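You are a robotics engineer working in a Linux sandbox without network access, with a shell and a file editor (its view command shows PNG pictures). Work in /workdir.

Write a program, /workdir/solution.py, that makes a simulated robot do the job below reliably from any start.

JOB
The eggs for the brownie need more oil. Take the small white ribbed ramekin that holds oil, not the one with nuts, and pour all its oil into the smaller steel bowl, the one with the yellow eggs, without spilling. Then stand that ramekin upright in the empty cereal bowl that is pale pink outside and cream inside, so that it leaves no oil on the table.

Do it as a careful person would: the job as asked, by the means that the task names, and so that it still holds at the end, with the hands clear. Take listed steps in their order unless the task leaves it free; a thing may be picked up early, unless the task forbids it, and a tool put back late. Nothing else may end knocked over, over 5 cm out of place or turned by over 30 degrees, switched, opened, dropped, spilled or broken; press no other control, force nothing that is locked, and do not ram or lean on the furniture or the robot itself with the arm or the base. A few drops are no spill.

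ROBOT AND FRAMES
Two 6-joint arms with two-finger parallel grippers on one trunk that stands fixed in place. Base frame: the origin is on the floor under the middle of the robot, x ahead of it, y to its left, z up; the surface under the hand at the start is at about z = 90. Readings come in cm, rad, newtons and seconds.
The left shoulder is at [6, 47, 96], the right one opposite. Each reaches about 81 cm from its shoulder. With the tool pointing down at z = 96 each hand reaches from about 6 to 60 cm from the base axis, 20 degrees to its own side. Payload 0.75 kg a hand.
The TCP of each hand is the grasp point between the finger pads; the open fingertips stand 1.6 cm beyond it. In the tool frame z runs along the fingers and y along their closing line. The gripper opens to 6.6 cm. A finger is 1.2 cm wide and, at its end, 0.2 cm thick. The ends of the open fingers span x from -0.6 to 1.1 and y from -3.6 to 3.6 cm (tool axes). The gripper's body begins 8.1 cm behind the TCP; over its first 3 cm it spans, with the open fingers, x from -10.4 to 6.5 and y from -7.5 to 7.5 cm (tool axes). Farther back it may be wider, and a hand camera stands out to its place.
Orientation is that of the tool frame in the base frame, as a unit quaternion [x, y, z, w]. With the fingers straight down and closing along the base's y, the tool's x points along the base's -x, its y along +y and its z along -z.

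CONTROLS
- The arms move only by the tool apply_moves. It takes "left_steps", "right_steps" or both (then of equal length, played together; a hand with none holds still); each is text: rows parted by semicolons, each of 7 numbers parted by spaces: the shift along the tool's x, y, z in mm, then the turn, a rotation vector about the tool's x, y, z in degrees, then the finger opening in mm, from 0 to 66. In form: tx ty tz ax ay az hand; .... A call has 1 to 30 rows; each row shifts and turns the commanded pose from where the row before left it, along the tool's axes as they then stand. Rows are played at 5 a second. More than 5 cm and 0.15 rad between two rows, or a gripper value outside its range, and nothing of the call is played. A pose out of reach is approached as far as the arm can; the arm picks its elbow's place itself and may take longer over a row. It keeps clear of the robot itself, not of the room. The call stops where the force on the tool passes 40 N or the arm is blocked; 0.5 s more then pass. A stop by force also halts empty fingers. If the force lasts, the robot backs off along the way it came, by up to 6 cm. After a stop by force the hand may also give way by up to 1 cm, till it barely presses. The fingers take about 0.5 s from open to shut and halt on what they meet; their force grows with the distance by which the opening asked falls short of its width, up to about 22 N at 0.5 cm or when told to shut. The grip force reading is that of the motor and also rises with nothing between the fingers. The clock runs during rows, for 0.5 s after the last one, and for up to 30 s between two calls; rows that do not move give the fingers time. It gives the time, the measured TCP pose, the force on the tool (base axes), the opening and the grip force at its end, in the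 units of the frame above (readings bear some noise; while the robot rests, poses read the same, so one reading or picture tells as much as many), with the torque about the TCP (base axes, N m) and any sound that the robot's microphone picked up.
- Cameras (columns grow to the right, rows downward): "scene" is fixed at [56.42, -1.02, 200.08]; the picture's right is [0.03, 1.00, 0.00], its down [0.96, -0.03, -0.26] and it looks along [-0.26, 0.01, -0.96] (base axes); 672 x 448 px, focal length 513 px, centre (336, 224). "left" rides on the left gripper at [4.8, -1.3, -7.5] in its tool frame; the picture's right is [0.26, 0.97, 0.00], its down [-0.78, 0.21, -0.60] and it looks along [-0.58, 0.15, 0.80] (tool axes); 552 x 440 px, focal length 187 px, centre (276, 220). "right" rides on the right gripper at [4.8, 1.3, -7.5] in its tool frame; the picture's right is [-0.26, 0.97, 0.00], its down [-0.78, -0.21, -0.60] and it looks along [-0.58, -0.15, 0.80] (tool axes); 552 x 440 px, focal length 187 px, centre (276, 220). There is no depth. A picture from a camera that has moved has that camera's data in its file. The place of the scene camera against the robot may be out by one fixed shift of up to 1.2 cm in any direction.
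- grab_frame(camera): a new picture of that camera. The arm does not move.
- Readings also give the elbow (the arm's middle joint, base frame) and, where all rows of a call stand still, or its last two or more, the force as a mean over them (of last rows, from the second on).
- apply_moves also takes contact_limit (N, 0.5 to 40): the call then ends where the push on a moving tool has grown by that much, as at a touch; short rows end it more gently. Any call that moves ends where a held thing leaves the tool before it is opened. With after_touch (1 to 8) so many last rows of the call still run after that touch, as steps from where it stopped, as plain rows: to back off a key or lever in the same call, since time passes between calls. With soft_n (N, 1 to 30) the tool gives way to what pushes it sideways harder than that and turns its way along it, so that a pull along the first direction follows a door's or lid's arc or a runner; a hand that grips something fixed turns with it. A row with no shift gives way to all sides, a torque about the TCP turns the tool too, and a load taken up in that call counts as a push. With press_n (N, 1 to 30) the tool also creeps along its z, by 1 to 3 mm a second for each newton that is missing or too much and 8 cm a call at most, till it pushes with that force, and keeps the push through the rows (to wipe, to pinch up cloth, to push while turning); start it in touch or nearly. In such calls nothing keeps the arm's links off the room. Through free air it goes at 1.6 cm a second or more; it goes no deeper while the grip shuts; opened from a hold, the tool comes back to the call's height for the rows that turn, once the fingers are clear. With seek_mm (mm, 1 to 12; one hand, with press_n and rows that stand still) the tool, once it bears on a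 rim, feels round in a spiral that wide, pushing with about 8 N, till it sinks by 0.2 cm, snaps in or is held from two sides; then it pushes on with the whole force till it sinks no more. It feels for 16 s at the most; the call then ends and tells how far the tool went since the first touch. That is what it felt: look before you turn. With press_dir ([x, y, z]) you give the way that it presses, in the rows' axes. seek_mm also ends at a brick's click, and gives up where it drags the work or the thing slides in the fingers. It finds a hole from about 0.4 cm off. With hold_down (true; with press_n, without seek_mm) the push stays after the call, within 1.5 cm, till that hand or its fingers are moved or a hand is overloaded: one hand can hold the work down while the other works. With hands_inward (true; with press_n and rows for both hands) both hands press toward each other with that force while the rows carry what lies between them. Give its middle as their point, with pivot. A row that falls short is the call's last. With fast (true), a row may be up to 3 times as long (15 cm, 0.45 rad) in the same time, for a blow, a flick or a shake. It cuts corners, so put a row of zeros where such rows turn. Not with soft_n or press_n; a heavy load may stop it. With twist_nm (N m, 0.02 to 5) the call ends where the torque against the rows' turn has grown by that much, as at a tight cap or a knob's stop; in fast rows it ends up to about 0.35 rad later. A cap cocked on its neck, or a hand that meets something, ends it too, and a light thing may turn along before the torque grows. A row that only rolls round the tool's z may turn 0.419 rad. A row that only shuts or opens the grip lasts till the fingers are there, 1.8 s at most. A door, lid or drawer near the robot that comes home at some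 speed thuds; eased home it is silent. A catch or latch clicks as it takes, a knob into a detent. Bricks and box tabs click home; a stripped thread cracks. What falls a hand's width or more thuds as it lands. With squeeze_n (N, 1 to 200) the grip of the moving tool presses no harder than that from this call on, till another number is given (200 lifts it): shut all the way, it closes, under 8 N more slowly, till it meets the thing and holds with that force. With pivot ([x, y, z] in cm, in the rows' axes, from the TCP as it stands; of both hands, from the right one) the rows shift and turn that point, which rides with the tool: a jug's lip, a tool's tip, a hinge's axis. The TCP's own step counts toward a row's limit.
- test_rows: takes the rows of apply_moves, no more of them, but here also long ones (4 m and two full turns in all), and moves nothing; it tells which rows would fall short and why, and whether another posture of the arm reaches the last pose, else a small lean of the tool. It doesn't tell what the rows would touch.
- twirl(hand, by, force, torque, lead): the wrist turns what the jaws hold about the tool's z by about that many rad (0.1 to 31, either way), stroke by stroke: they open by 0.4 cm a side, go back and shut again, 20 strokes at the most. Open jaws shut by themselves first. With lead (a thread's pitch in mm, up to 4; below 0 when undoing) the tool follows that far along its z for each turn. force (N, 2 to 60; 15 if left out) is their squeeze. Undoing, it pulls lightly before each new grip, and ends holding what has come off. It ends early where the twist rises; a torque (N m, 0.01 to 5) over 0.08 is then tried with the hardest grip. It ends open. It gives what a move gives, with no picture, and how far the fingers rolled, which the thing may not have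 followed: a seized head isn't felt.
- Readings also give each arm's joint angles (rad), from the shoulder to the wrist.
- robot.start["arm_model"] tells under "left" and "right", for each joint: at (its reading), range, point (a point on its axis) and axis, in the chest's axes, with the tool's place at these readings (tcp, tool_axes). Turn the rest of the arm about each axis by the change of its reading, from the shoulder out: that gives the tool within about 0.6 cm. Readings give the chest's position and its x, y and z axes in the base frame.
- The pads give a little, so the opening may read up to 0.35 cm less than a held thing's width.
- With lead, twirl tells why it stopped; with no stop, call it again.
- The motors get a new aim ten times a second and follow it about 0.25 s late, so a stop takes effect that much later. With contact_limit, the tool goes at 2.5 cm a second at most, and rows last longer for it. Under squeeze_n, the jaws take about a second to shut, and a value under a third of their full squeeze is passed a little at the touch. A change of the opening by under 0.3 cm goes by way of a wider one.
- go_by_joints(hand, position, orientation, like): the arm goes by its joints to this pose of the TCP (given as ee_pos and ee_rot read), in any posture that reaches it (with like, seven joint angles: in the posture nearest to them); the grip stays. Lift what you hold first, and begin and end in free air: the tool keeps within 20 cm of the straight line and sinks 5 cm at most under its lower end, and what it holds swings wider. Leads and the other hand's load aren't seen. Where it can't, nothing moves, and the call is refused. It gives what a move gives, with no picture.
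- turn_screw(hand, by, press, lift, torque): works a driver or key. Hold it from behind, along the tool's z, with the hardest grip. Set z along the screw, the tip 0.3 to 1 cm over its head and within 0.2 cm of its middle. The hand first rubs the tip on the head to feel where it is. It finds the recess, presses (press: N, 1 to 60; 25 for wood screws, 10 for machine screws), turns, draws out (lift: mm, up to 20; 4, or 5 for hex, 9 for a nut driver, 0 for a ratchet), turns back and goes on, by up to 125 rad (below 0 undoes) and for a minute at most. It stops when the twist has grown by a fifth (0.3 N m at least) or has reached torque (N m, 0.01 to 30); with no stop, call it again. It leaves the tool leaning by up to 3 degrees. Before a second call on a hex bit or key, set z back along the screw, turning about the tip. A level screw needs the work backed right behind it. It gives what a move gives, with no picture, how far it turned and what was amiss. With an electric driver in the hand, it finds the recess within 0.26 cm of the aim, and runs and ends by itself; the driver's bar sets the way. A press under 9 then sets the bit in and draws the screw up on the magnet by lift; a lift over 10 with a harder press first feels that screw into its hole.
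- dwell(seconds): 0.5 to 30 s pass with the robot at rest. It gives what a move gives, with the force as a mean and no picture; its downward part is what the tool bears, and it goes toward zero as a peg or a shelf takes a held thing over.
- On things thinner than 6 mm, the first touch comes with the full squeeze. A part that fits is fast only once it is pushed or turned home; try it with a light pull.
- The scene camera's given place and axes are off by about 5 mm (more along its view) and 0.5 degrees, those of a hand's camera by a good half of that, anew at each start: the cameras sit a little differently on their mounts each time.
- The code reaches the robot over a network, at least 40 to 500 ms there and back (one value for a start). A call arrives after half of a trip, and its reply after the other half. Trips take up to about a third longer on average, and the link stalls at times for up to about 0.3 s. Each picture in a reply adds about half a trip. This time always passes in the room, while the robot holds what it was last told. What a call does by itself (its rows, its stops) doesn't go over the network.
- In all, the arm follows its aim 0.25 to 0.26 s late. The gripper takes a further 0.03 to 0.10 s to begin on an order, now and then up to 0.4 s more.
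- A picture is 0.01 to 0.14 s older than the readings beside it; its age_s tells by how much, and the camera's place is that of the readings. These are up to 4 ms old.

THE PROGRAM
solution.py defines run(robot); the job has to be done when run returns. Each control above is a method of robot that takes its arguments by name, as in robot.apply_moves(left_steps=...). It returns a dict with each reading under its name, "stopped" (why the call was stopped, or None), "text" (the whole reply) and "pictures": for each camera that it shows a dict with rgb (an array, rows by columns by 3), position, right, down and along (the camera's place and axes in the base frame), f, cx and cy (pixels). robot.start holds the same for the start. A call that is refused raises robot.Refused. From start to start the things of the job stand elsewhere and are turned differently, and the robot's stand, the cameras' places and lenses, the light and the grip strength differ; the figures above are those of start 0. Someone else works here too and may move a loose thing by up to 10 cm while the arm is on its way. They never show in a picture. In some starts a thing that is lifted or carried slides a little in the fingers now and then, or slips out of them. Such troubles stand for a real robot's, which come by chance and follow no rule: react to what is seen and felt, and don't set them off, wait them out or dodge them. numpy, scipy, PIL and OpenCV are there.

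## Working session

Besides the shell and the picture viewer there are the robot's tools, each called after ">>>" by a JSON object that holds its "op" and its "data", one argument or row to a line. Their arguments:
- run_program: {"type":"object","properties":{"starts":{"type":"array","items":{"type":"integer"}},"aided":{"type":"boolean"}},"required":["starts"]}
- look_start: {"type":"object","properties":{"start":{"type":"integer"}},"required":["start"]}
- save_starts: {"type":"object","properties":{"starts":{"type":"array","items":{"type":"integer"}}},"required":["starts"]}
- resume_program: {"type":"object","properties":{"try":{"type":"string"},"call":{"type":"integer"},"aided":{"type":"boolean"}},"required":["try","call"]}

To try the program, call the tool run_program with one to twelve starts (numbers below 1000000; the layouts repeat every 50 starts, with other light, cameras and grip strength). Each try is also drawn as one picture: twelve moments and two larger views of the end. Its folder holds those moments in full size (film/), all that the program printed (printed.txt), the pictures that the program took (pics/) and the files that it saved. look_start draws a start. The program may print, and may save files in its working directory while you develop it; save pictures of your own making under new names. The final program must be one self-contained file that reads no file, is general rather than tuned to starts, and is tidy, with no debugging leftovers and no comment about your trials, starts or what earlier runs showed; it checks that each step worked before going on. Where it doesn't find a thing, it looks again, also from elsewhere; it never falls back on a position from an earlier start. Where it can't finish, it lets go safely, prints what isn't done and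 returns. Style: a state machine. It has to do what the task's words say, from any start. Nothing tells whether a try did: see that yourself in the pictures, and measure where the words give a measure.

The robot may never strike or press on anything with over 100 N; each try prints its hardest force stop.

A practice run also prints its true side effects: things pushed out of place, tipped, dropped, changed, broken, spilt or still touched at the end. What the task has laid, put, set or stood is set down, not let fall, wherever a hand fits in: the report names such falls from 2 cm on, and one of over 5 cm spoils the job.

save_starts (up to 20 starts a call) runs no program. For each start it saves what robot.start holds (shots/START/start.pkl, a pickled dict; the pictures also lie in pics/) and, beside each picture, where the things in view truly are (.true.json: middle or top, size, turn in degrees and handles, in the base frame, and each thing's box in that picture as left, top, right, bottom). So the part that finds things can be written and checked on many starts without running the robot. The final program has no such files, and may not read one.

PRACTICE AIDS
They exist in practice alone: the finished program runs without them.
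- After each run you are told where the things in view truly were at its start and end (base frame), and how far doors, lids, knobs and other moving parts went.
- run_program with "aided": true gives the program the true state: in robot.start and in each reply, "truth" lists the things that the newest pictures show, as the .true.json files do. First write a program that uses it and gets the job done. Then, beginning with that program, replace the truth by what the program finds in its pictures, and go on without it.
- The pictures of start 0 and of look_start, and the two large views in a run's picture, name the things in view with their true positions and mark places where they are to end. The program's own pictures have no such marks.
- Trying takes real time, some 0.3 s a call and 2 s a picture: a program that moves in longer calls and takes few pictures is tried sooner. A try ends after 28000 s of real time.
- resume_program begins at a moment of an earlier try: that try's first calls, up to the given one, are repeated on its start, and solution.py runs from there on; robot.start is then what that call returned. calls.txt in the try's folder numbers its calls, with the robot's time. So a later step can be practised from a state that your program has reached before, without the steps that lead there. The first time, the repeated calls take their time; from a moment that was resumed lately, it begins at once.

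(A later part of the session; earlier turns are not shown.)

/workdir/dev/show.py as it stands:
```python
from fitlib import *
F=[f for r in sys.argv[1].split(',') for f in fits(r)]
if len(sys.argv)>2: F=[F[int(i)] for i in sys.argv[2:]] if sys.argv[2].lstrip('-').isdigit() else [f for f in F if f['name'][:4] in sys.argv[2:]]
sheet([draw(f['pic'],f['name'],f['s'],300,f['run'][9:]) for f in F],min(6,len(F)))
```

>>> {"op": "run_program", "data": {
  "starts": [5,3,14],
  "aided": true
}}

```text
start 5: the program ran to its end; ended at 120 s after 53 calls; force stops 0; side effects: none; picture: runs/010_start5/film.png
truly, at the start (base frame, cm): oil dish middle [30.0, -8.7, 92.3], turned -91.0 degrees; small mixing bowl middle [48.2, 8.9, 95.0], turned 90.0 degrees; pink bowl top [54.6, -14.5, 90.7], turned -6.0 degrees; large mixing bowl middle [52.2, 33.4, 96.1], turned 90.0 degrees; fork middle [57.3, 39.4, 98.0], turned -111.0 degrees; lid middle [34.0, 80.0, 102.0], turned 75.0 degrees; hazelnut dish middle [42.0, 69.5, 92.3], turned 90.0 degrees; cake tin middle [41.5, -33.5, 93.7], turned 90.0 degrees; small hanging ring middle [40.3, 15.1, 96.5], turned to 90.0 degrees (shut 8.0, open 100.0); cereal bowl middle [54.6, -14.5, 93.1], turned -6.0 degrees; fork middle [51.7, 7.1, 95.6], turned 170.0 degrees; cocoa tin middle [34.0, 80.0, 96.3], turned 75.0 degrees; serving tray middle [51.9, 22.3, 91.5], turned 90.0 degrees
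truly, at the end (base frame, cm): oil dish middle [54.3, -14.2, 94.1], turned -117.0 degrees; small mixing bowl middle [48.3, 9.0, 95.0], turned 92.0 degrees; pink bowl top [54.3, -14.3, 90.7], turned -7.0 degrees; silicone spatula middle [41.5, -49.5, 90.6], turned -178.0 degrees; cake tin middle [41.5, -33.5, 93.7], turned 90.0 degrees; whisk middle [42.5, -59.0, 92.7], turned 168.0 degrees; large mixing bowl middle [52.2, 33.4, 96.1], turned 90.0 degrees; fork middle [57.3, 39.3, 98.0], turned -110.0 degrees; lid middle [34.0, 80.0, 102.0], turned 75.0 degrees; hazelnut dish middle [42.0, 69.5, 92.3], turned 90.0 degrees; small hanging ring middle [40.2, 14.9, 96.5], turned to 89.9 degrees (shut 8.0, open 100.0); wooden spoon middle [59.5, -54.5, 90.8], turned 93.0 degrees; cocoa tin middle [34.0, 80.0, 96.3], turned 75.0 degrees; serving tray middle [51.9, 22.3, 91.5], turned 90.0 degrees
truly, parts that move: small hanging ring turns from 8 (shut) to 100 (open) degrees: 90 at the start, 89.9 to 90 on the way, 89.9 at the end; large hanging ring turns from 8 (shut) to 100 (open) degrees: 34.2 at the start, 34.2 to 34.8 on the way, 34.8 at the end

start 3: the program ran to its end; ended at 137 s after 56 calls; force stops 0; side effects: none; picture: runs/010_start3/film.png
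truly, at the start (base frame, cm): oil dish middle [35.8, -0.9, 92.3], turned 91.0 degrees; small mixing bowl middle [53.2, 8.9, 95.0], turned 90.0 degrees; pink bowl top [61.6, -12.5, 90.7], turned 88.0 degrees; silicone spatula middle [46.5, -49.5, 90.6], turned -178.0 degrees; cake tin middle [46.5, -33.5, 93.7], turned 90.0 degrees; whisk middle [47.5, -59.0, 92.7], turned 168.0 degrees; large mixing bowl middle [57.2, 33.4, 96.1], turned 90.0 degrees; lid middle [39.0, 80.0, 102.0], turned 75.0 degrees; hazelnut dish middle [47.0, 69.5, 92.3], turned 90.0 degrees; fork middle [62.3, 39.4, 98.0], turned -111.0 degrees; cocoa tin middle [39.0, 80.0, 96.3], turned 75.0 degrees; wooden spoon middle [64.5, -54.5, 90.8], turned 93.0 degrees; serving tray middle [56.9, 22.2, 91.5], turned 90.0 degrees
truly, at the end (base frame, cm): oil dish middle [61.4, -12.5, 94.1], turned 63.0 degrees; small mixing bowl middle [53.2, 8.9, 95.0], turned 90.0 degrees; pink bowl top [61.3, -12.5, 90.7], turned 85.0 degrees; silicone spatula middle [46.5, -49.5, 90.6], turned -178.0 degrees; cake tin middle [46.5, -33.5, 93.7], turned 90.0 degrees; whisk middle [47.5, -59.0, 92.7], turned 168.0 degrees; large mixing bowl middle [57.2, 33.4, 96.1], turned 90.0 degrees; lid middle [39.0, 80.0, 102.0], turned 75.0 degrees; hazelnut dish middle [47.0, 69.5, 92.3], turned 90.0 degrees; fork middle [62.3, 39.3, 98.0], turned -110.0 degrees; cocoa tin middle [39.0, 80.0, 96.3], turned 75.0 degrees; serving tray middle [56.9, 22.2, 91.5], turned 90.0 degrees
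truly, parts that move: small hanging ring turns from 8 (shut) to 100 (open) degrees: 90 at the start, 90 to 90 on the way, 90 at the end; large hanging ring turns from 8 (shut) to 100 (open) degrees: 33 at the start, 33 to 35.3 on the way, 35.3 at the end; split ring turns from -70 (shut) to 70 (open) degrees: 0 at the start, 0 to 0 on the way, 0 at the end
aim: the hand camera does not show the cereal bowl where it should be

start 14: the program ran to its end; ended at 140 s after 58 calls; force stops 0; side effects: none; picture: runs/010_start14/film.png
truly, at the start (base frame, cm): oil dish middle [32.2, 1.0, 92.3], turned 90.0 degrees; small mixing bowl middle [48.2, 8.9, 95.0], turned 90.0 degrees; pink bowl top [53.2, -13.4, 90.7], turned 165.0 degrees; silicone spatula middle [41.5, -49.5, 90.6], turned -178.0 degrees; cake tin middle [41.5, -33.5, 93.7], turned 90.0 degrees; whisk middle [42.5, -59.0, 92.7], turned 168.0 degrees; large mixing bowl middle [52.2, 33.4, 96.1], turned 90.0 degrees; fork middle [57.3, 39.4, 98.0], turned -111.0 degrees; hazelnut dish middle [42.0, 69.5, 92.3], turned 90.0 degrees; lid middle [34.0, 80.0, 102.0], turned 75.0 degrees; small hanging ring middle [40.3, 15.1, 96.5], turned to 90.0 degrees (shut 8.0, open 100.0); cocoa tin middle [34.0, 80.0, 96.3], turned 75.0 degrees; wooden spoon middle [59.5, -54.5, 90.8], turned 93.0 degrees; serving tray middle [51.9, 22.2, 91.5], turned 90.0 degrees; large hanging ring middle [63.2, 23.3, 99.2], turned to 33.0 degrees (shut 8.0, open 100.0)
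truly, at the end (base frame, cm): oil dish middle [53.1, -13.3, 94.1], turned 76.0 degrees; small mixing bowl middle [48.2, 8.9, 95.0], turned 90.0 degrees; pink bowl top [53.1, -13.4, 90.7], turned 163.0 degrees; silicone spatula middle [41.5, -49.5, 90.6], turned -178.0 degrees; cake tin middle [41.5, -33.5, 93.7], turned 90.0 degrees; large mixing bowl middle [52.2, 33.4, 96.1], turned 90.0 degrees; whisk middle [42.5, -59.0, 92.7], turned 168.0 degrees; fork middle [57.2, 39.3, 98.0], turned -110.0 degrees; hazelnut dish middle [42.0, 69.5, 92.3], turned 90.0 degrees; lid middle [34.0, 80.0, 102.0], turned 75.0 degrees; small hanging ring middle [40.3, 15.1, 96.5], turned to 90.0 degrees (shut 8.0, open 100.0); cocoa tin middle [34.0, 80.0, 96.3], turned 75.0 degrees; wooden spoon middle [59.5, -54.5, 90.8], turned 93.0 degrees; serving tray middle [51.9, 22.2, 91.5], turned 90.0 degrees; large hanging ring middle [63.2, 23.4, 99.1], turned to 35.5 degrees (shut 8.0, open 100.0)
truly, parts that move: small hanging ring turns from 8 (shut) to 100 (open) degrees: 90 at the start, 90 to 90 on the way, 90 at the end; large hanging ring turns from 8 (shut) to 100 (open) degrees: 33 at the start, 33 to 35.5 on the way, 35.5 at the end; split ring turns from -70 (shut) to 70 (open) degrees: 0 at the start, 0 to 0 on the way, 0 at the end
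aim: the hand camera does not show the cereal bowl where it should be
```

```bash
cd /workdir; cat > tr.sh <<'E'
#!/bin/bash
sed "s/('oil di', //; s/('cereal', /| /; s/ fit / /; s/ right / /" /workdir/runs/$1/trace.txt | tr -d '[](),' | tr -s ' ' | cut -c1-190
E
./tr.sh 010_start5; for s in 3 14; do ./tr.sh 010_start$s | sed -n '/== aim/,$p' | grep -v '^ mv'; done; cd dev; python3 show.py 010_start5,010_start3,010_start14 cere empt
```

```text
== survey
 mv 1 r t 3.8 30. -47. 118. err -0.14 -0.32 0.25 F -0. 1. 3. w 6.57 el 1.49 lead -34 0 -9 9
 pic 3 scene 30.0 -8.7 92.3 0
 find full ramekin 29.4 -7.4 94.6
 find cereal bowl 53.8 -13.4 96.1
 find egg bowl 47.6 10. 99.6
== approach
 mv 4 r t 10.8 24.5 -7.6 102.2 err -0.18 -0.19 0.26 F 1. 1. 8. w 6.57 el 1.94 lead -34 10 -9 3
 pic 5 30.0 -8.7 92.3 0 | 54.6 -14.5 93.1 0
 f 24.42 -7.86 102.3 d 0.15 -0.06 -0.16 ax 17. 28.3 sc 0.82
 full 30.07 -10.4 93.25 d 0.67 -3. -1.35 ax 3.9 -0.5 sc 0.57
 mv 6 r t 15.8 26.6 -8. 97.6 err -0.51 0.24 0.08 F 0. 3. 7. w 6.57 el 1.99 lead -34 11 -9 3
 mv 7 r t 17.4 26.6 -8. 97.6 err -0.14 0.13 -0. F -2. -2. 5. w 6.57 el 1.99 lead -34 11 -9 3
 pic 8 30.0 -8.7 92.3 0 | 54.6 -14.5 93.1 0
 full 30.48 -10.1 93.71 d 0.41 0.31 0.46 ax 4. -0.7 sc 0.54
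== grasp
 mv 10 r t 22.4 27. -7.7 93.9 err 0.05 -0.06 0.03 F 1. 1. 6. w 2.41 el 2.05 lead -34 14 -9 1
 mv 11 r t 24.0 27. -7.7 93.6 err -0.07 0.09 -0.05 F 1. 2. 7. w 2.41 el 2.05 lead -34 14 -9 1
 pic 15 29.5 -8.4 92.3 0 | 54.6 -14.5 93.1 0
 held 30.41 -9.86 93.91 d -0. 0.2 0.32 ax 3.9 -0.7 sc 0.57 hold 0.14 4.03 -0.72 0. -0.1
== lift
 mv 16 r t 31.0 27. -7.7 96. err 0. 0.07 1.17 F 1. 2. -12. w 0.63 el 2.01 lead -20 14 -11 1
 pic 17 29.5 -8.4 95.9 3 | 54.6 -14.5 93.1 0
 held 30.44 -9.84 97.38 d 0.04 -0.03 -0.16 ax 4.6 -4.1 sc 0.65 hold 0.14 4.07 -0.7 -0.7 -2.1
 mv 18 r t 35.5 27. -7.6 107. err -0.14 -0.19 0.54 F 1. 1. -11. w 0.63 el 1.78 lead -9 14 -16 1
== carry
 pic 19 29.7 -8.8 106.3 4 | 54.6 -14.5 93.1 0
 held 30.26 -10.04 107.8 d -0.03 0. 0.03 ax 4.5 -5.3 sc 0.64 hold 0.15 4.03 -0.73 -0.9 -2.2
 mv 20 r t 40.9 36.4 4.4 105.5 err -0.11 -0.09 0.22 F 11. 16. 5. w 0.56 el 1.05 lead -9 14 -16 1
 pic 21 scene 39.4 3.8 104.8 5 | 54.6 -14.5 93.1 0
 find egg bowl 47.6 10.2 99.6
== pour
 mv 22 r t 44.0 38.3 8. 107.3 err 0.08 0.14 -0.11 F 3. 4. 4. w 0.49 el 1.03 lead -9 9 -16 1
 pic 23 41.2 8.3 105.0 24 | 54.6 -14.5 93.1 0
 held 42.05 6.38 106.51 d 0.04 0.03 -0.31 ax 5.3 -24.3 sc 0.68 hold 0.12 4.13 -0.5 -7.6 -2.8
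 mv 25 r t 54.8 45.6 8.7 110.6 err 0.02 -0.11 0.55 F 2. 3. 4. w 0.49 el 0.88 lead -9 12 -16 1
 pic 26 44.8 10.8 105.6 75 | 54.6 -14.5 93.1 0
 held 47.04 8.11 107.16 d 0.06 0.15 -0.04 ax 30.2 -47.5 sc 0.65 hold 0.01 4.19 -0.36 -6.7 -2.2
 mv 28 r t 64.5 50.7 4.1 110.4 err 0.11 -0.3 1.03 F 5. 5. 6. w 0.48 el 0.90 lead -9 15 -16 1
== drain
 pic 30 46.1 8.0 107.4 120 | 54.6 -14.5 93.1 0
 held 48.99 4.72 107.78 d 0.06 -0.18 -0.1 ax 24.8 -39.9 sc 0.68 hold 0.05 4.17 -0.54 -7.8 -1.8
== level
 mv 32 r t 80.0 36.1 4. 105.7 err -0.25 0.09 0.17 F 3. 5. -7. w 0.43 el 0.87 lead -21 15 -16 1
 pic 33 39.1 3.4 104.6 6 | 54.6 -14.5 93.1 0
 held 39.48 2.1 106.21 d -0.07 -0.1 -0.12 ax 0.4 -4.2 sc 0.71 hold 0.14 4.14 -0.54 -11.5 -3.3
== aim
 pic 34 scene 39.1 3.4 104.7 6 | 54.6 -14.5 93.1 0
 find cereal bowl 53.8 -13.4 96.1
 mv 35 r t 83.1 35.2 3. 107.9 err -0.06 0.03 -0.06 F -1. -0. -11. w 0.43 el 0.87 lead -23 15 -16 1
 mv 36 r t 84.9 35.4 3.3 105.7 err -0.12 0.07 0.34 F 9. 11. 7. w 0.43 el 0.94 lead -23 15 -16 8
 mv 37 r t 90.3 51.1 -13.6 103.2 err -0.19 0.19 0.05 F 21. 17. 5. w 0.4 el 1.09 lead -22 15 -16 8
 pic 38 53.2 -15.9 101.9 6 | 54.6 -14.5 93.1 0
 held 52.98 -16.93 103.51 d -0.04 0.04 -0.19 ax -3.2 -2.8 sc 0.63 hold 0.12 4.09 -0.34 -15.7 -3. 
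 cere 54.17 -15.08 94.1 d -0.71 1.01 -1.11 ax -1. -5. sc 0.46
 mv 39 r t 94.5 51.5 -12.4 100.5 err -0.01 0.31 -0.32 F -5. -3. 0. w 0.4 el 1.09 lead -22 10 -16 8
 mv 40 r t 96.1 51.5 -12.4 100.5 err -0.15 0.03 -0.27 F 17. 12. -1. w 0.4 el 1.10 lead -22 10 -16 8
 pic 41 53.5 -14.8 98.5 4 | 54.6 -14.5 93.1 0
 held 53.5 -15.96 100.14 d 0.04 -0.07 -0.1 ax 0.3 -5.2 sc 0.58 hold 0.13 4.18 -0.26 -15.2 -3.2
 cere 54.11 -15.38 95.21 d -0.06 -0.3 1.11 ax -0.2 0.2 sc 0.38
== set_down
 mv 42 r t 100.0 52. -11.8 98.1 err 0.08 0.15 0.32 F -19. -17. -8. w 0.4 el 1.02 lead -22 11 -11 8
 mv 43 r t 102.0 52. -11.8 96.3 err -0.14 0.02 -0.25 F 3. 1. 5. w 0.4 el 1.09 lead -22 11 -11 3
 mv 44 r t 103.6 52. -11.8 96.3 err 0.07 0.17 0.26 F -0. 0. -10. w 0.4 el 1.07 lead -22 11 -3 3
 mv 45 r t 105.2 52. -11.8 96.3 err -0.05 0.08 -0.07 F 21. 18. 1. w 0.4 el 1.08 lead -22 11 -3 0
 mv 46 r t 107.2 52. -11.8 95.1 err 0.21 -0.02 0.59 F 3. 1. 8. w 0.4 el 1.10 lead -22 11 -3 0
 pic 47 54.4 -14.2 94.4 5 | 54.5 -14.4 93.1 2
 pic 49 54.3 -14.2 94.1 2 | 54.3 -14.3 93.1 0
 mv 50 r t 112.1 52.2 -11.9 100.9 err -0.11 -0.03 -1.02 F -16. -12. -8. w 0.83 el 0.95 lead -22 11 -3 0
== verify
 pic 51 54.3 -14.2 94.1 2 | 54.3 -14.3 93.1 0
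 empt 54.17 -15.19 95.48 d 0.06 0.2 0.12 ax 0.5 -4. sc 0.54
== withdraw
 mv 52 r t 116.1 49.4 -14. 107. err 0.01 -0.07 -0.59 F -1. -2. -9. w 0.83 el 0.93 lead -26 11 -8 0
 mv 53 r t 120.3 30. -47. 118. err -0.37 -0.44 0.16 F 1. 1. -8. w 0.83 el 1.50 lead -14 11 -8 0
== aim
 pic 32 scene 44.0 3.1 104.7 1 | 61.6 -12.5 93.1 0
 find cereal bowl 60.6 -12.8 96.1
 pic 36 59.7 -13.5 102.1 2 | 61.6 -12.5 93.1 0
 held 60.08 -14.15 103.97 d 0.06 -0.01 -0.07 ax 0.5 0.4 sc 0.68 hold 0.04 4.12 -0.51 -0.8 -1.7
 cere 61.67 -12.97 95.37 d -0.25 0.29 -0.22 ax 0.1 0.6 sc 0.40
 pic 38 60.9 -12.5 100.1 2 | 61.6 -12.5 93.1 0
 held 61.23 -13.18 102.03 d -0.02 -0. -0.01 ax 0. 0.3 sc 0.68 hold 0.07 4.11 -0.51 -0.8 -1.7
 cere 61.65 -13.14 95.54 d -0.03 -0.17 0.18 ax 1.3 0.2 sc 0.35
 cere 61.65 -13.14 95.54 d -0.03 -0.17 0.17 ax 1.3 0.2 sc 0.35
>> aim: the hand camera does not show the cereal bowl where it should be
== recover
== aim
 pic 40 scene 58.6 -13.9 105.4 1 | 61.6 -12.5 93.1 0
 find cereal bowl 60. -13.2 96.1
 pic 44 59.2 -14.1 102.2 2 | 61.6 -12.5 93.1 0
 held 59.55 -14.76 104.05 d 0.02 0.01 0.01 ax 0.3 0.1 sc 0.69 hold 0.04 4.1 -0.53 -0.9 -1.9
 cere 61.47 -13.03 95.03 d 0.14 0.63 -0.55 ax -5.2 -1.6 sc 0.50
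 pic 46 60.3 -12.5 99.9 7 | 61.6 -12.5 93.1 0
 held 60.49 -13.45 101.7 d -0.06 0. -0.01 ax -5.3 -1.9 sc 0.61 hold 0.09 4.07 -0.54 -1.3 -2. 
 cere 62. -13.36 95.44 d 0.53 -0.34 0.41 ax 0.8 -0.6 sc 0.41
== set_down
 pic 50 61.7 -12.5 94.1 1 | 61.6 -12.5 93.1 0
 pic 52 61.4 -12.6 94.1 2 | 61.3 -12.5 93.1 0
== verify
 pic 54 61.4 -12.5 94.1 2 | 61.3 -12.5 93.1 0
 empt 61.46 -13.12 95.95 d -0.55 0.24 0.36 ax -0.4 -0.8 sc 0.68
== withdraw
== aim
 pic 32 scene 39.3 4.5 104.9 5 | 53.2 -13.4 93.1 0
 find cereal bowl 54.2 -13.8 96.1
 pic 34 51.4 -14.3 103.0 2 | 53.2 -13.4 93.1 0
 held 51.59 -14.27 105.39 d 0.08 -0.03 -0.04 ax -0.2 -0.4 sc 0.62 hold -0.03 4.16 -0.53 -4. -1.7
 cere 53.32 -13.36 96.06 d -0.03 0.04 0.03 ax -1.4 2. sc 0.44
 pic 38 52.4 -13.4 100.4 1 | 53.2 -13.4 93.1 0
 held 52.6 -13.24 102.77 d 0. 0.02 0. ax -1.1 1.7 sc 0.64 hold -0.04 4.15 -0.53 -3.8 -1.7
 cere 53.19 -13.36 96.02 d -0.13 -0. -0.04 ax -4.9 2.3 sc 0.33
 cere 53.19 -13.36 96.02 d -0.13 -0. -0.04 ax -4.9 2.3 sc 0.33
>> aim: the hand camera does not show the cereal bowl where it should be
== recover
== aim
 pic 40 scene 52.5 -13.3 105.3 1 | 53.2 -13.4 93.1 0
 find cereal bowl None
 pic 43 scene 40.0 -46.7 107.0 5 | 53.2 -13.4 93.1 0
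 find cereal bowl 54.2 -13.6 96.1
 pic 46 52.0 -14.5 102.1 4 | 53.2 -13.4 93.1 0
 held 52.01 -14.56 104.57 d 0.08 0. -0.03 ax -4.3 -3.5 sc 0.60 hold -0.16 4.19 -0.53 -9.4 -2.3
 cere 53.29 -13.36 96.14 d -0.06 -0.16 0.11 ax -1.4 2.2 sc 0.43
 pic 48 52.6 -13.7 99.9 2 | 53.2 -13.4 93.1 0
 held 52.59 -13.43 102.5 d -0.14 0.08 0.14 ax -2.6 3. sc 0.63 hold -0.1 4.06 -0.6 -10. -1.1
 cere 53.21 -13.37 95.89 d -0.08 -0.01 -0.25 ax -4.4 1.5 sc 0.38
== set_down
 pic 52 53.5 -13.5 94.0 3 | 53.3 -13.4 93.1 0
 pic 54 53.3 -13.4 94.0 3 | 53.1 -13.3 93.1 0
== verify
 pic 56 53.1 -13.3 94.1 1 | 53.1 -13.4 93.1 0
 empt 53.16 -13.33 96.4 d -0.04 0.04 0.36 ax -0.8 0.7 sc 0.56
== withdraw
```

View /workdir/dev/g.png

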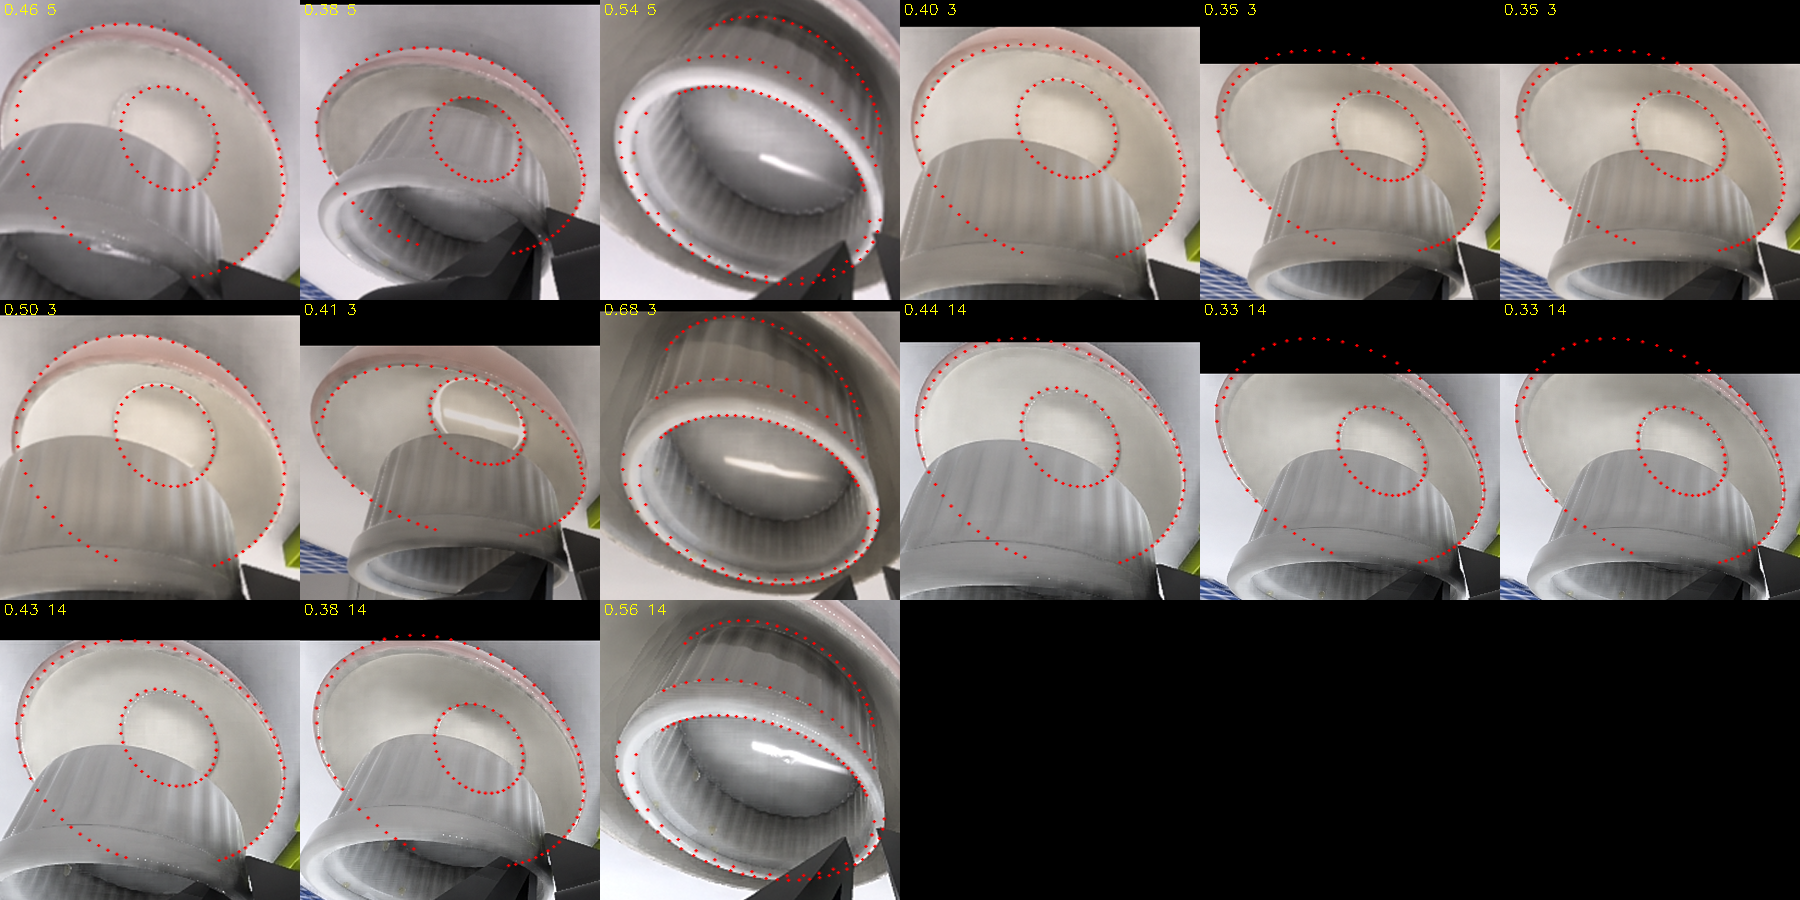

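```bash
cd /workdir && cat src/a_head.py src/b_find.py src/c_fit.py
```

```text
"""Pour the ramekin of oil into the egg bowl, then stand the ramekin in the cereal bowl.

The ramekin is wider than the gripper opens, so the right hand pinches its wall, with the
fingers leaning away from the shoulder for reach. The scene camera finds the vessels; the hand
camera then measures them against the fingers. Lengths are in cm, in the base frame. A vessel's
frame has its origin in the middle of the rim and its z along the vessel's axis.
"""
from collections import namedtuple
from functools import partial

import cv2
import numpy as np
from scipy.spatial.transform import Rotation

UP = np.array([0.0, 0.0, 1.0])
FINGERS_DOWN = np.diag([-1.0, 1.0, -1.0])
TABLE_Z = 90.0


class Setback(Exception):
    """A step did not work out."""


# ---------------------------------------------------------------- geometry

def unit(v):
    return v / np.maximum(np.linalg.norm(v, axis=-1, keepdims=True), 1e-9)


def turn(axis, degrees):
    return Rotation.from_rotvec(np.radians(degrees) * np.asarray(axis, float)).as_matrix()


def heading(degrees):
    return np.array([np.cos(np.radians(degrees)), np.sin(np.radians(degrees)), 0.0])


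def azimuth(v):
    return np.degrees(np.arctan2(v[1], v[0]))


def angle_between(a, b):
    return float(np.degrees(np.arccos(np.clip(a @ b, -1.0, 1.0))))


def flat_distance(a, b):
    return np.linalg.norm((a - b)[..., :2], axis=-1)


class Pose(namedtuple("Pose", "p R")):
    @property
    def axis(self):
        return self.R[:, 2]

    def __matmul__(self, other):
        return Pose(self.p + self.R @ other.p, self.R @ other.R)

    def inverse(self):
        return Pose(-self.R.T @ self.p, self.R.T)

    def place(self, points):
        return self.p + points @ self.R.T

    def shifted(self, by):
        return Pose(self.p + by, self.R)

    def step_to(self, other):
        """Shift and rotation vector, in this pose's axes, that lead to the other pose."""
        step = self.inverse() @ other
        return step.p, Rotation.from_matrix(step.R).as_rotvec()

    def toward(self, other, share):
        shift, spin = self.step_to(other)
        return self @ Pose(share * shift, Rotation.from_rotvec(share * spin).as_matrix())


def standing(centre, bearing, axis=UP):
    """The frame of a vessel with this axis, turned so that its x points along the bearing."""
    return Pose(centre, turn(unit(np.cross(UP, axis)), angle_between(UP, axis)) @ turn(UP, bearing))


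class Picture(namedtuple("Picture", "rgb camera f cx cy")):
    def project(self, points):
        """Pixel of each point; points behind the camera land far outside the picture."""
        right, down, depth = np.moveaxis(self.camera.inverse().place(points), -1, 0)
        scale = self.f / np.maximum(depth, 0.5)
        return np.where(depth > 0.5, [self.cx + scale * right, self.cy + scale * down], -1e3)


def sample(image, u, v, border=cv2.BORDER_CONSTANT):
    return cv2.remap(image, u.astype(np.float32), v.astype(np.float32), cv2.INTER_LINEAR,
                     borderMode=border)


# ---------------------------------------------------------------- finding vessels from above

# A vessel: its height and radius, the radii of the edges at its rim, how clearly these must
# show, and the kind of colour that must fill some share of its mouth.
Vessel = namedtuple("Vessel", "height radius edges clarity colour share")
VESSELS = {
    "full ramekin": Vessel(4.6, 4.5, (3.85, 4.45), 0.62, "olive", 0.3),
    "empty ramekin": Vessel(4.6, 4.5, (3.85, 4.45), 0.62, "pale", 0.8),
    "egg bowl": Vessel(9.6, 11.0, (9.9, 10.9), 0.5, "yellow", 0.12),
    "cereal bowl": Vessel(6.1, 6.75, (6.7,), 0.4, "cream", 0.6),
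    "large bowl": Vessel(11.9, 14.0, (13.0, 14.0), 0.3, "brown", 0.4),
    "cake tin": Vessel(7.5, 10.5, (10.0, 10.4), 0.52, "dark", 0.8),
}


def contrast_channels(rgb):
    """Brightness, redness and yellowness, on a scale that the exposure does not change."""
    rgb = np.log(rgb.astype(np.float32) + 25.0)
    grey = rgb.mean(axis=2)
    return np.dstack([grey, 1.2 * (rgb[..., 0] - rgb[..., 1]), 1.5 * (grey - rgb[..., 2])])


def edge_field(rgb):
    """The edge direction at each pixel as a doubled angle; faint and strong edges count alike."""
    smooth = cv2.GaussianBlur(contrast_channels(rgb), (0, 0), 0.8) / 32.0
    du, dv = cv2.Scharr(smooth, -1, 1, 0), cv2.Scharr(smooth, -1, 0, 1)
    uu, vv, uv = (product.sum(axis=2) for product in (du * du, dv * dv, du * dv))
    return np.array([uu - vv, 2 * uv]) / (uu + vv + 0.012 ** 2)


def ring_kernels(radii):
    half = int(max(radii)) + 4
    v, u = np.mgrid[-half:half + 1, -half:half + 1]
    distance, angle = np.hypot(u, v), np.arctan2(v, u)
    ring = sum(np.exp(-0.5 * ((distance - radius) / 0.6) ** 2) for radius in radii)
    return np.array([np.cos(2 * angle), np.sin(2 * angle)]) * ring / ring.sum()


def rim_candidates(picture, vessel, count=6, cell=0.2):
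    """The places where the picture best shows a level circle like this vessel's rim."""
    x, y = np.mgrid[10.0:90.0:cell, -65.0:65.0:cell]
    grid = np.dstack([x, y, np.full_like(x, TABLE_Z + vessel.height)])
    pixels = picture.project(grid)
    field = edge_field(sample(picture.rgb, *pixels, cv2.BORDER_REPLICATE))
    field *= sample(np.ones(picture.rgb.shape[:2], np.float32), *pixels)
    clarity = sum(cv2.filter2D(part, -1, kernel, borderType=cv2.BORDER_CONSTANT)
                  for part, kernel in zip(field, ring_kernels(np.array(vessel.edges) / cell)))
    for _ in range(count):
        row, column = np.unravel_index(np.argmax(clarity), clarity.shape)
        yield grid[row, column], float(clarity[row, column])
        cv2.circle(clarity, (int(column), int(row)), int(0.7 * vessel.radius / cell), -1.0, -1)


def table_colour(picture):
    """The colour of the bare white table, which tells the camera's brightness and cast."""
    x, y = np.mgrid[32.0:75.0, -50.0:50.0]
    pixels = picture.project(np.dstack([x, y, np.full_like(x, TABLE_Z)]))
    colours = sample(picture.rgb, *pixels).reshape(-1, 3).astype(float)
    colours = colours[colours.min(axis=1) > 0.75 * colours.max(axis=1)]
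    if len(colours) < 20:
        return np.full(3, 190.0)
    light = colours.sum(axis=1)
    return np.median(colours[light >= 0.8 * np.percentile(light, 90)], axis=0)


def mouth_colours(picture, pose, radius):
    """The share of a vessel's mouth that shows each kind of colour."""
    r, a = np.meshgrid(0.8 * radius * np.sqrt(np.linspace(0.02, 1, 14)), np.linspace(0, 6.13, 40))
    pixels = picture.project(pose.place(np.dstack([r * np.cos(a), r * np.sin(a), 0 * r])))
    colours = sample(picture.rgb, *pixels).reshape(-1, 3) / table_colour(picture)
    red, green, blue = colours[colours.sum(axis=1) > 0].T
    kinds = {
        "olive": (blue < 0.86 * green) & (blue > 0.4 * green) & (abs(red - green) < 0.13 * green),
        "yellow": (blue < 0.45 * green) & (red > 0.98 * green) & (red < 1.55 * green),
        "brown": (red > 1.2 * green) & (blue > 0.5 * green),
        "cream": (green > 0.62) & (blue > 0.8 * green) & (blue < 0.99 * red),
        "pale": (green > 0.5) & (blue > 0.88 * green) & (red < 1.12 * green),
        "dark": (green < 0.55) & (blue > 0.88 * green) & (red < 1.12 * green),
    }
    return {kind: mask.sum() / max(len(mask), 1) for kind, mask in kinds.items()}


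def find(picture, name, last_seen=None):
    """The middle of the vessel's rim, or None. Where it was last seen, a part of its rim will do."""
    vessel = VESSELS[name]
    for centre, clarity in rim_candidates(picture, vessel):
        if last_seen is not None and flat_distance(centre, last_seen) < 0.7 and clarity > 0.25:
            return centre
        if clarity > vessel.clarity:
            colours = mouth_colours(picture, standing(centre, 0.0), vessel.radius)
            if colours[vessel.colour] > vessel.share:
                return centre
    return None


# ---------------------------------------------------------------- measuring with the hand camera

# An arc of a vessel's outline: its radius, its height over the rim, how far it is rounded off
# (above 0 toward the middle), its span in degrees either way from the point nearest the camera,
# its shade (1 darker within, -1 lighter within, 0 either) and how many points stand for each half.
Arc = namedtuple("Arc", "radius height rounding span shade count")
NEAR_LIP = Arc(4.22, -0.28, 0.28, (0, 50), 1, 16)
FAR_LIP = Arc(4.15, -0.05, 0.10, (60, 180), 1, 10)
OUTER_LIP = Arc(4.28, -0.17, -0.17, (62, 180), 0, 16)
COLLAR = Arc(4.41, -0.91, 0.0, (0, 45), 0, 10)
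FOOT = Arc(4.32, -4.56, 0.0, (0, 55), -1, 14)
OIL = Arc(4.01, -3.23, 0.0, (100, 180), 1, 12)
PINK_LIP = Arc(6.55, -0.06, 0.0, (0, 60), -1, 16)
CREAM_LIP = Arc(6.55, -0.15, -0.15, (60, 150), 0, 16)
FLOOR = Arc(3.07, -5.32, 0.0, (0, 180), 0, 18)
OUTLINES = {
    "full ramekin": (NEAR_LIP, FAR_LIP, OUTER_LIP, COLLAR, FOOT, OIL),
    "empty ramekin": (NEAR_LIP, FAR_LIP, OUTER_LIP, COLLAR, FOOT),
    "held ramekin": (NEAR_LIP, OUTER_LIP._replace(span=(58, 130)), COLLAR,
                     FOOT._replace(span=(0, 62), shade=0, count=20)),
    "cereal bowl": (PINK_LIP, CREAM_LIP, FLOOR),
}
# Straight edges of the open finger on the tool's +y side, in the tool frame.
FINGER_EDGES = np.array([
    [[1.51, 4.91, -1.64], [0.91, 3.30, 1.60]], [[0.91, 3.30, 1.60], [-0.11, 3.30, 1.60]],
    [[-0.11, 3.30, 1.60], [-2.38, 3.93, -4.73]], [[1.17, 3.96, -4.45], [1.86, 4.04, -5.18]],
    [[1.88, 4.13, -5.52], [1.03, 4.10, -5.54]], [[-1.86, 4.08, -6.02], [-1.86, 4.08, -6.47]],
])
DIRECTIONS = 12
Sighting = namedtuple("Sighting", "pose score")


def finger_outline(eye):
    """Points along the open fingers' edges, each with its direction and shade."""
    for begin, end in (*FINGER_EDGES, *FINGER_EDGES[:, ::-1] * [1, -1, 1]):
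        for point in np.linspace(begin, end, 12)[1:-1]:
            yield point, unit(end - begin), 1


def vessel_outline(arcs, eye):
    """Points along the arcs as they show from the eye, each with its direction and shade."""
    for arc in arcs:
        half = np.linspace(*arc.span, 2 * arc.count + 1)[1::2]
        for angle in azimuth(eye) + np.r_[-half, half]:
            point, along = arc.radius * heading(angle) + arc.height * UP, heading(angle + 90)
            yield point + arc.rounding * unit(np.cross(eye - point, along)), along, arc.shade


def edge_maps(rgb, softness):
    """Maps of the sharp edges, one for each shade and direction, stacked top to bottom."""
    channels = contrast_channels(rgb)
    v, u = np.mgrid[-6:7, -6:7]
    strengths, shades = [], []
    for angle in np.arange(DIRECTIONS) * np.pi / DIRECTIONS:
        along, across = u * np.cos(angle) + v * np.sin(angle), v * np.cos(angle) - u * np.sin(angle)
        slope = across * np.exp(-0.5 * ((across / 0.9) ** 2 + (along / 2.5) ** 2))
        flanks = np.exp(-0.5 * ((np.abs(across) - 3.0) ** 2 + along ** 2))
        rise = cv2.filter2D(channels, -1, slope / np.sum(slope * across))
        strength = np.linalg.norm(rise, axis=2)
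        strength = np.maximum(strength - 0.8 * cv2.filter2D(strength, -1, flanks / flanks.sum()), 0.0)
        strengths.append(strength / (strength + softness))
        shades.append(np.sign(rise[..., 0]))
    strengths, shades = np.vstack(strengths), np.vstack(shades)
    return np.vstack([strengths * (shades < 0), strengths, strengths * (shades > 0)])


class Template:
    """An outline laid into a picture at some pose, to be tried at small changes of that pose."""

    def __init__(self, picture, outline, pose):
        self.picture, self.pose = picture, pose
        eye = pose.inverse().place(picture.camera.p)
        self.points, along, shades = (np.array(part) for part in zip(*outline(eye)))
        here, ahead = (picture.project(pose.place(self.points + by * along)) for by in (0.0, 0.05))
        sector = np.round(azimuth(ahead - here) * DIRECTIONS / 180)
        reverse, direction = np.divmod(sector, DIRECTIONS)
        self.layers = (1 + np.where(reverse % 2, -shades, shades)) * DIRECTIONS + direction

    def scores(self, maps, changes):
        """How well the picture bears out each change (a shift in cm and a turn in degrees)."""
        points = self.points @ turn(changes[:, 3:], 1.0).transpose(0, 2, 1) + changes[:, None, :3]
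        u, v = self.picture.project(self.pose.place(points))
        rows = len(self.picture.rgb)
        return np.mean(sample(maps, u, v + self.layers * rows) * (v > 0) * (v < rows - 1), axis=1)

    def changed(self, change):
        return self.pose @ Pose(change[:3], turn(change[3:], 1.0))


def fit(picture, outline, pose, spread, softness):
    """The pose near this one at which the outline best matches the picture's edges."""
    sharp = edge_maps(picture.rgb, softness)
    coarse, medium, fine = (cv2.GaussianBlur(cv2.dilate(sharp, np.ones((size, size))), (0, 0), blur)
                            for size, blur in ((5, 2.5), (3, 1.4), (1, 1.0)))
    random = np.random.default_rng(0)
    template = Template(picture, outline, pose)

    def best_of(changes, maps, count):
        rating = template.scores(maps, changes) - 0.001 * np.sum((changes / spread) ** 2, axis=1)
        return changes[np.argsort(-rating)[:count]]

    def climb(maps, change, scatter, rounds=8):
        cover = np.diag(np.minimum(scatter * np.repeat([1, 8], 3), spread) ** 2)
        for _ in range(rounds):
            best = best_of(random.multivariate_normal(change, cover, 160), maps, 16)
            cover = 0.2 * cover + 0.8 * (best - change).T @ (best - change) / len(best)
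            change = best.mean(axis=0)
        return change

    seeds = best_of(random.normal(size=(12000, 6)) * spread, coarse, 12)
    peaks = np.array([climb(fine, climb(medium, seed, 0.3), 0.12) for seed in seeds])
    template = Template(picture, outline, template.changed(best_of(peaks, fine, 1)[0]))
    change = climb(fine, np.zeros(6), 0.1, rounds=12)
    return Sighting(template.changed(change), float(template.scores(sharp, change[None])[0]))


def measure(picture, name, pose, shift, tilt):
    """A vessel's pose, from one that is off by about that many cm and degrees."""
    outline = partial(vessel_outline, OUTLINES[name])
    spread = np.array([shift, shift, shift, tilt, tilt, 0.01])
    for wider in (1.0, 2.0):
        seen = fit(picture, outline, pose, wider * spread, softness=0.01)
        if seen.score > 0.36:
            return seen.pose
    raise Setback(f"the hand camera does not show the {name} where it should be")


class Eyes:
    """Takes pictures, and finds from the open fingers how the hand camera sits on its mount."""

    def __init__(self, robot, arm):
        self.robot, self.arm = robot, arm
        self.mount = None

    def grab(self, camera):
        frame = self.robot.grab_frame(camera=camera)["pictures"][camera]
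        axes = np.array([frame["right"], frame["down"], frame["along"]]).T
        pose = Pose(np.array(frame["position"]), Rotation.from_matrix(axes).as_matrix())
        return Picture(frame["rgb"], pose, frame["f"], frame["cx"], frame["cy"])

    def scene(self):
        return self.grab("scene")

    def hand(self):
        picture, tool = self.grab(self.arm.side), self.arm.pose
        if self.mount is None:
            fingers = fit(picture, finger_outline, tool, np.full(6, 0.45), softness=0.04)
            if fingers.score < 0.5:
                raise Setback("the hand camera does not show the open fingers")
            self.mount = picture.camera.inverse() @ tool @ fingers.pose.inverse() @ picture.camera
        return picture._replace(camera=picture.camera @ self.mount)
```

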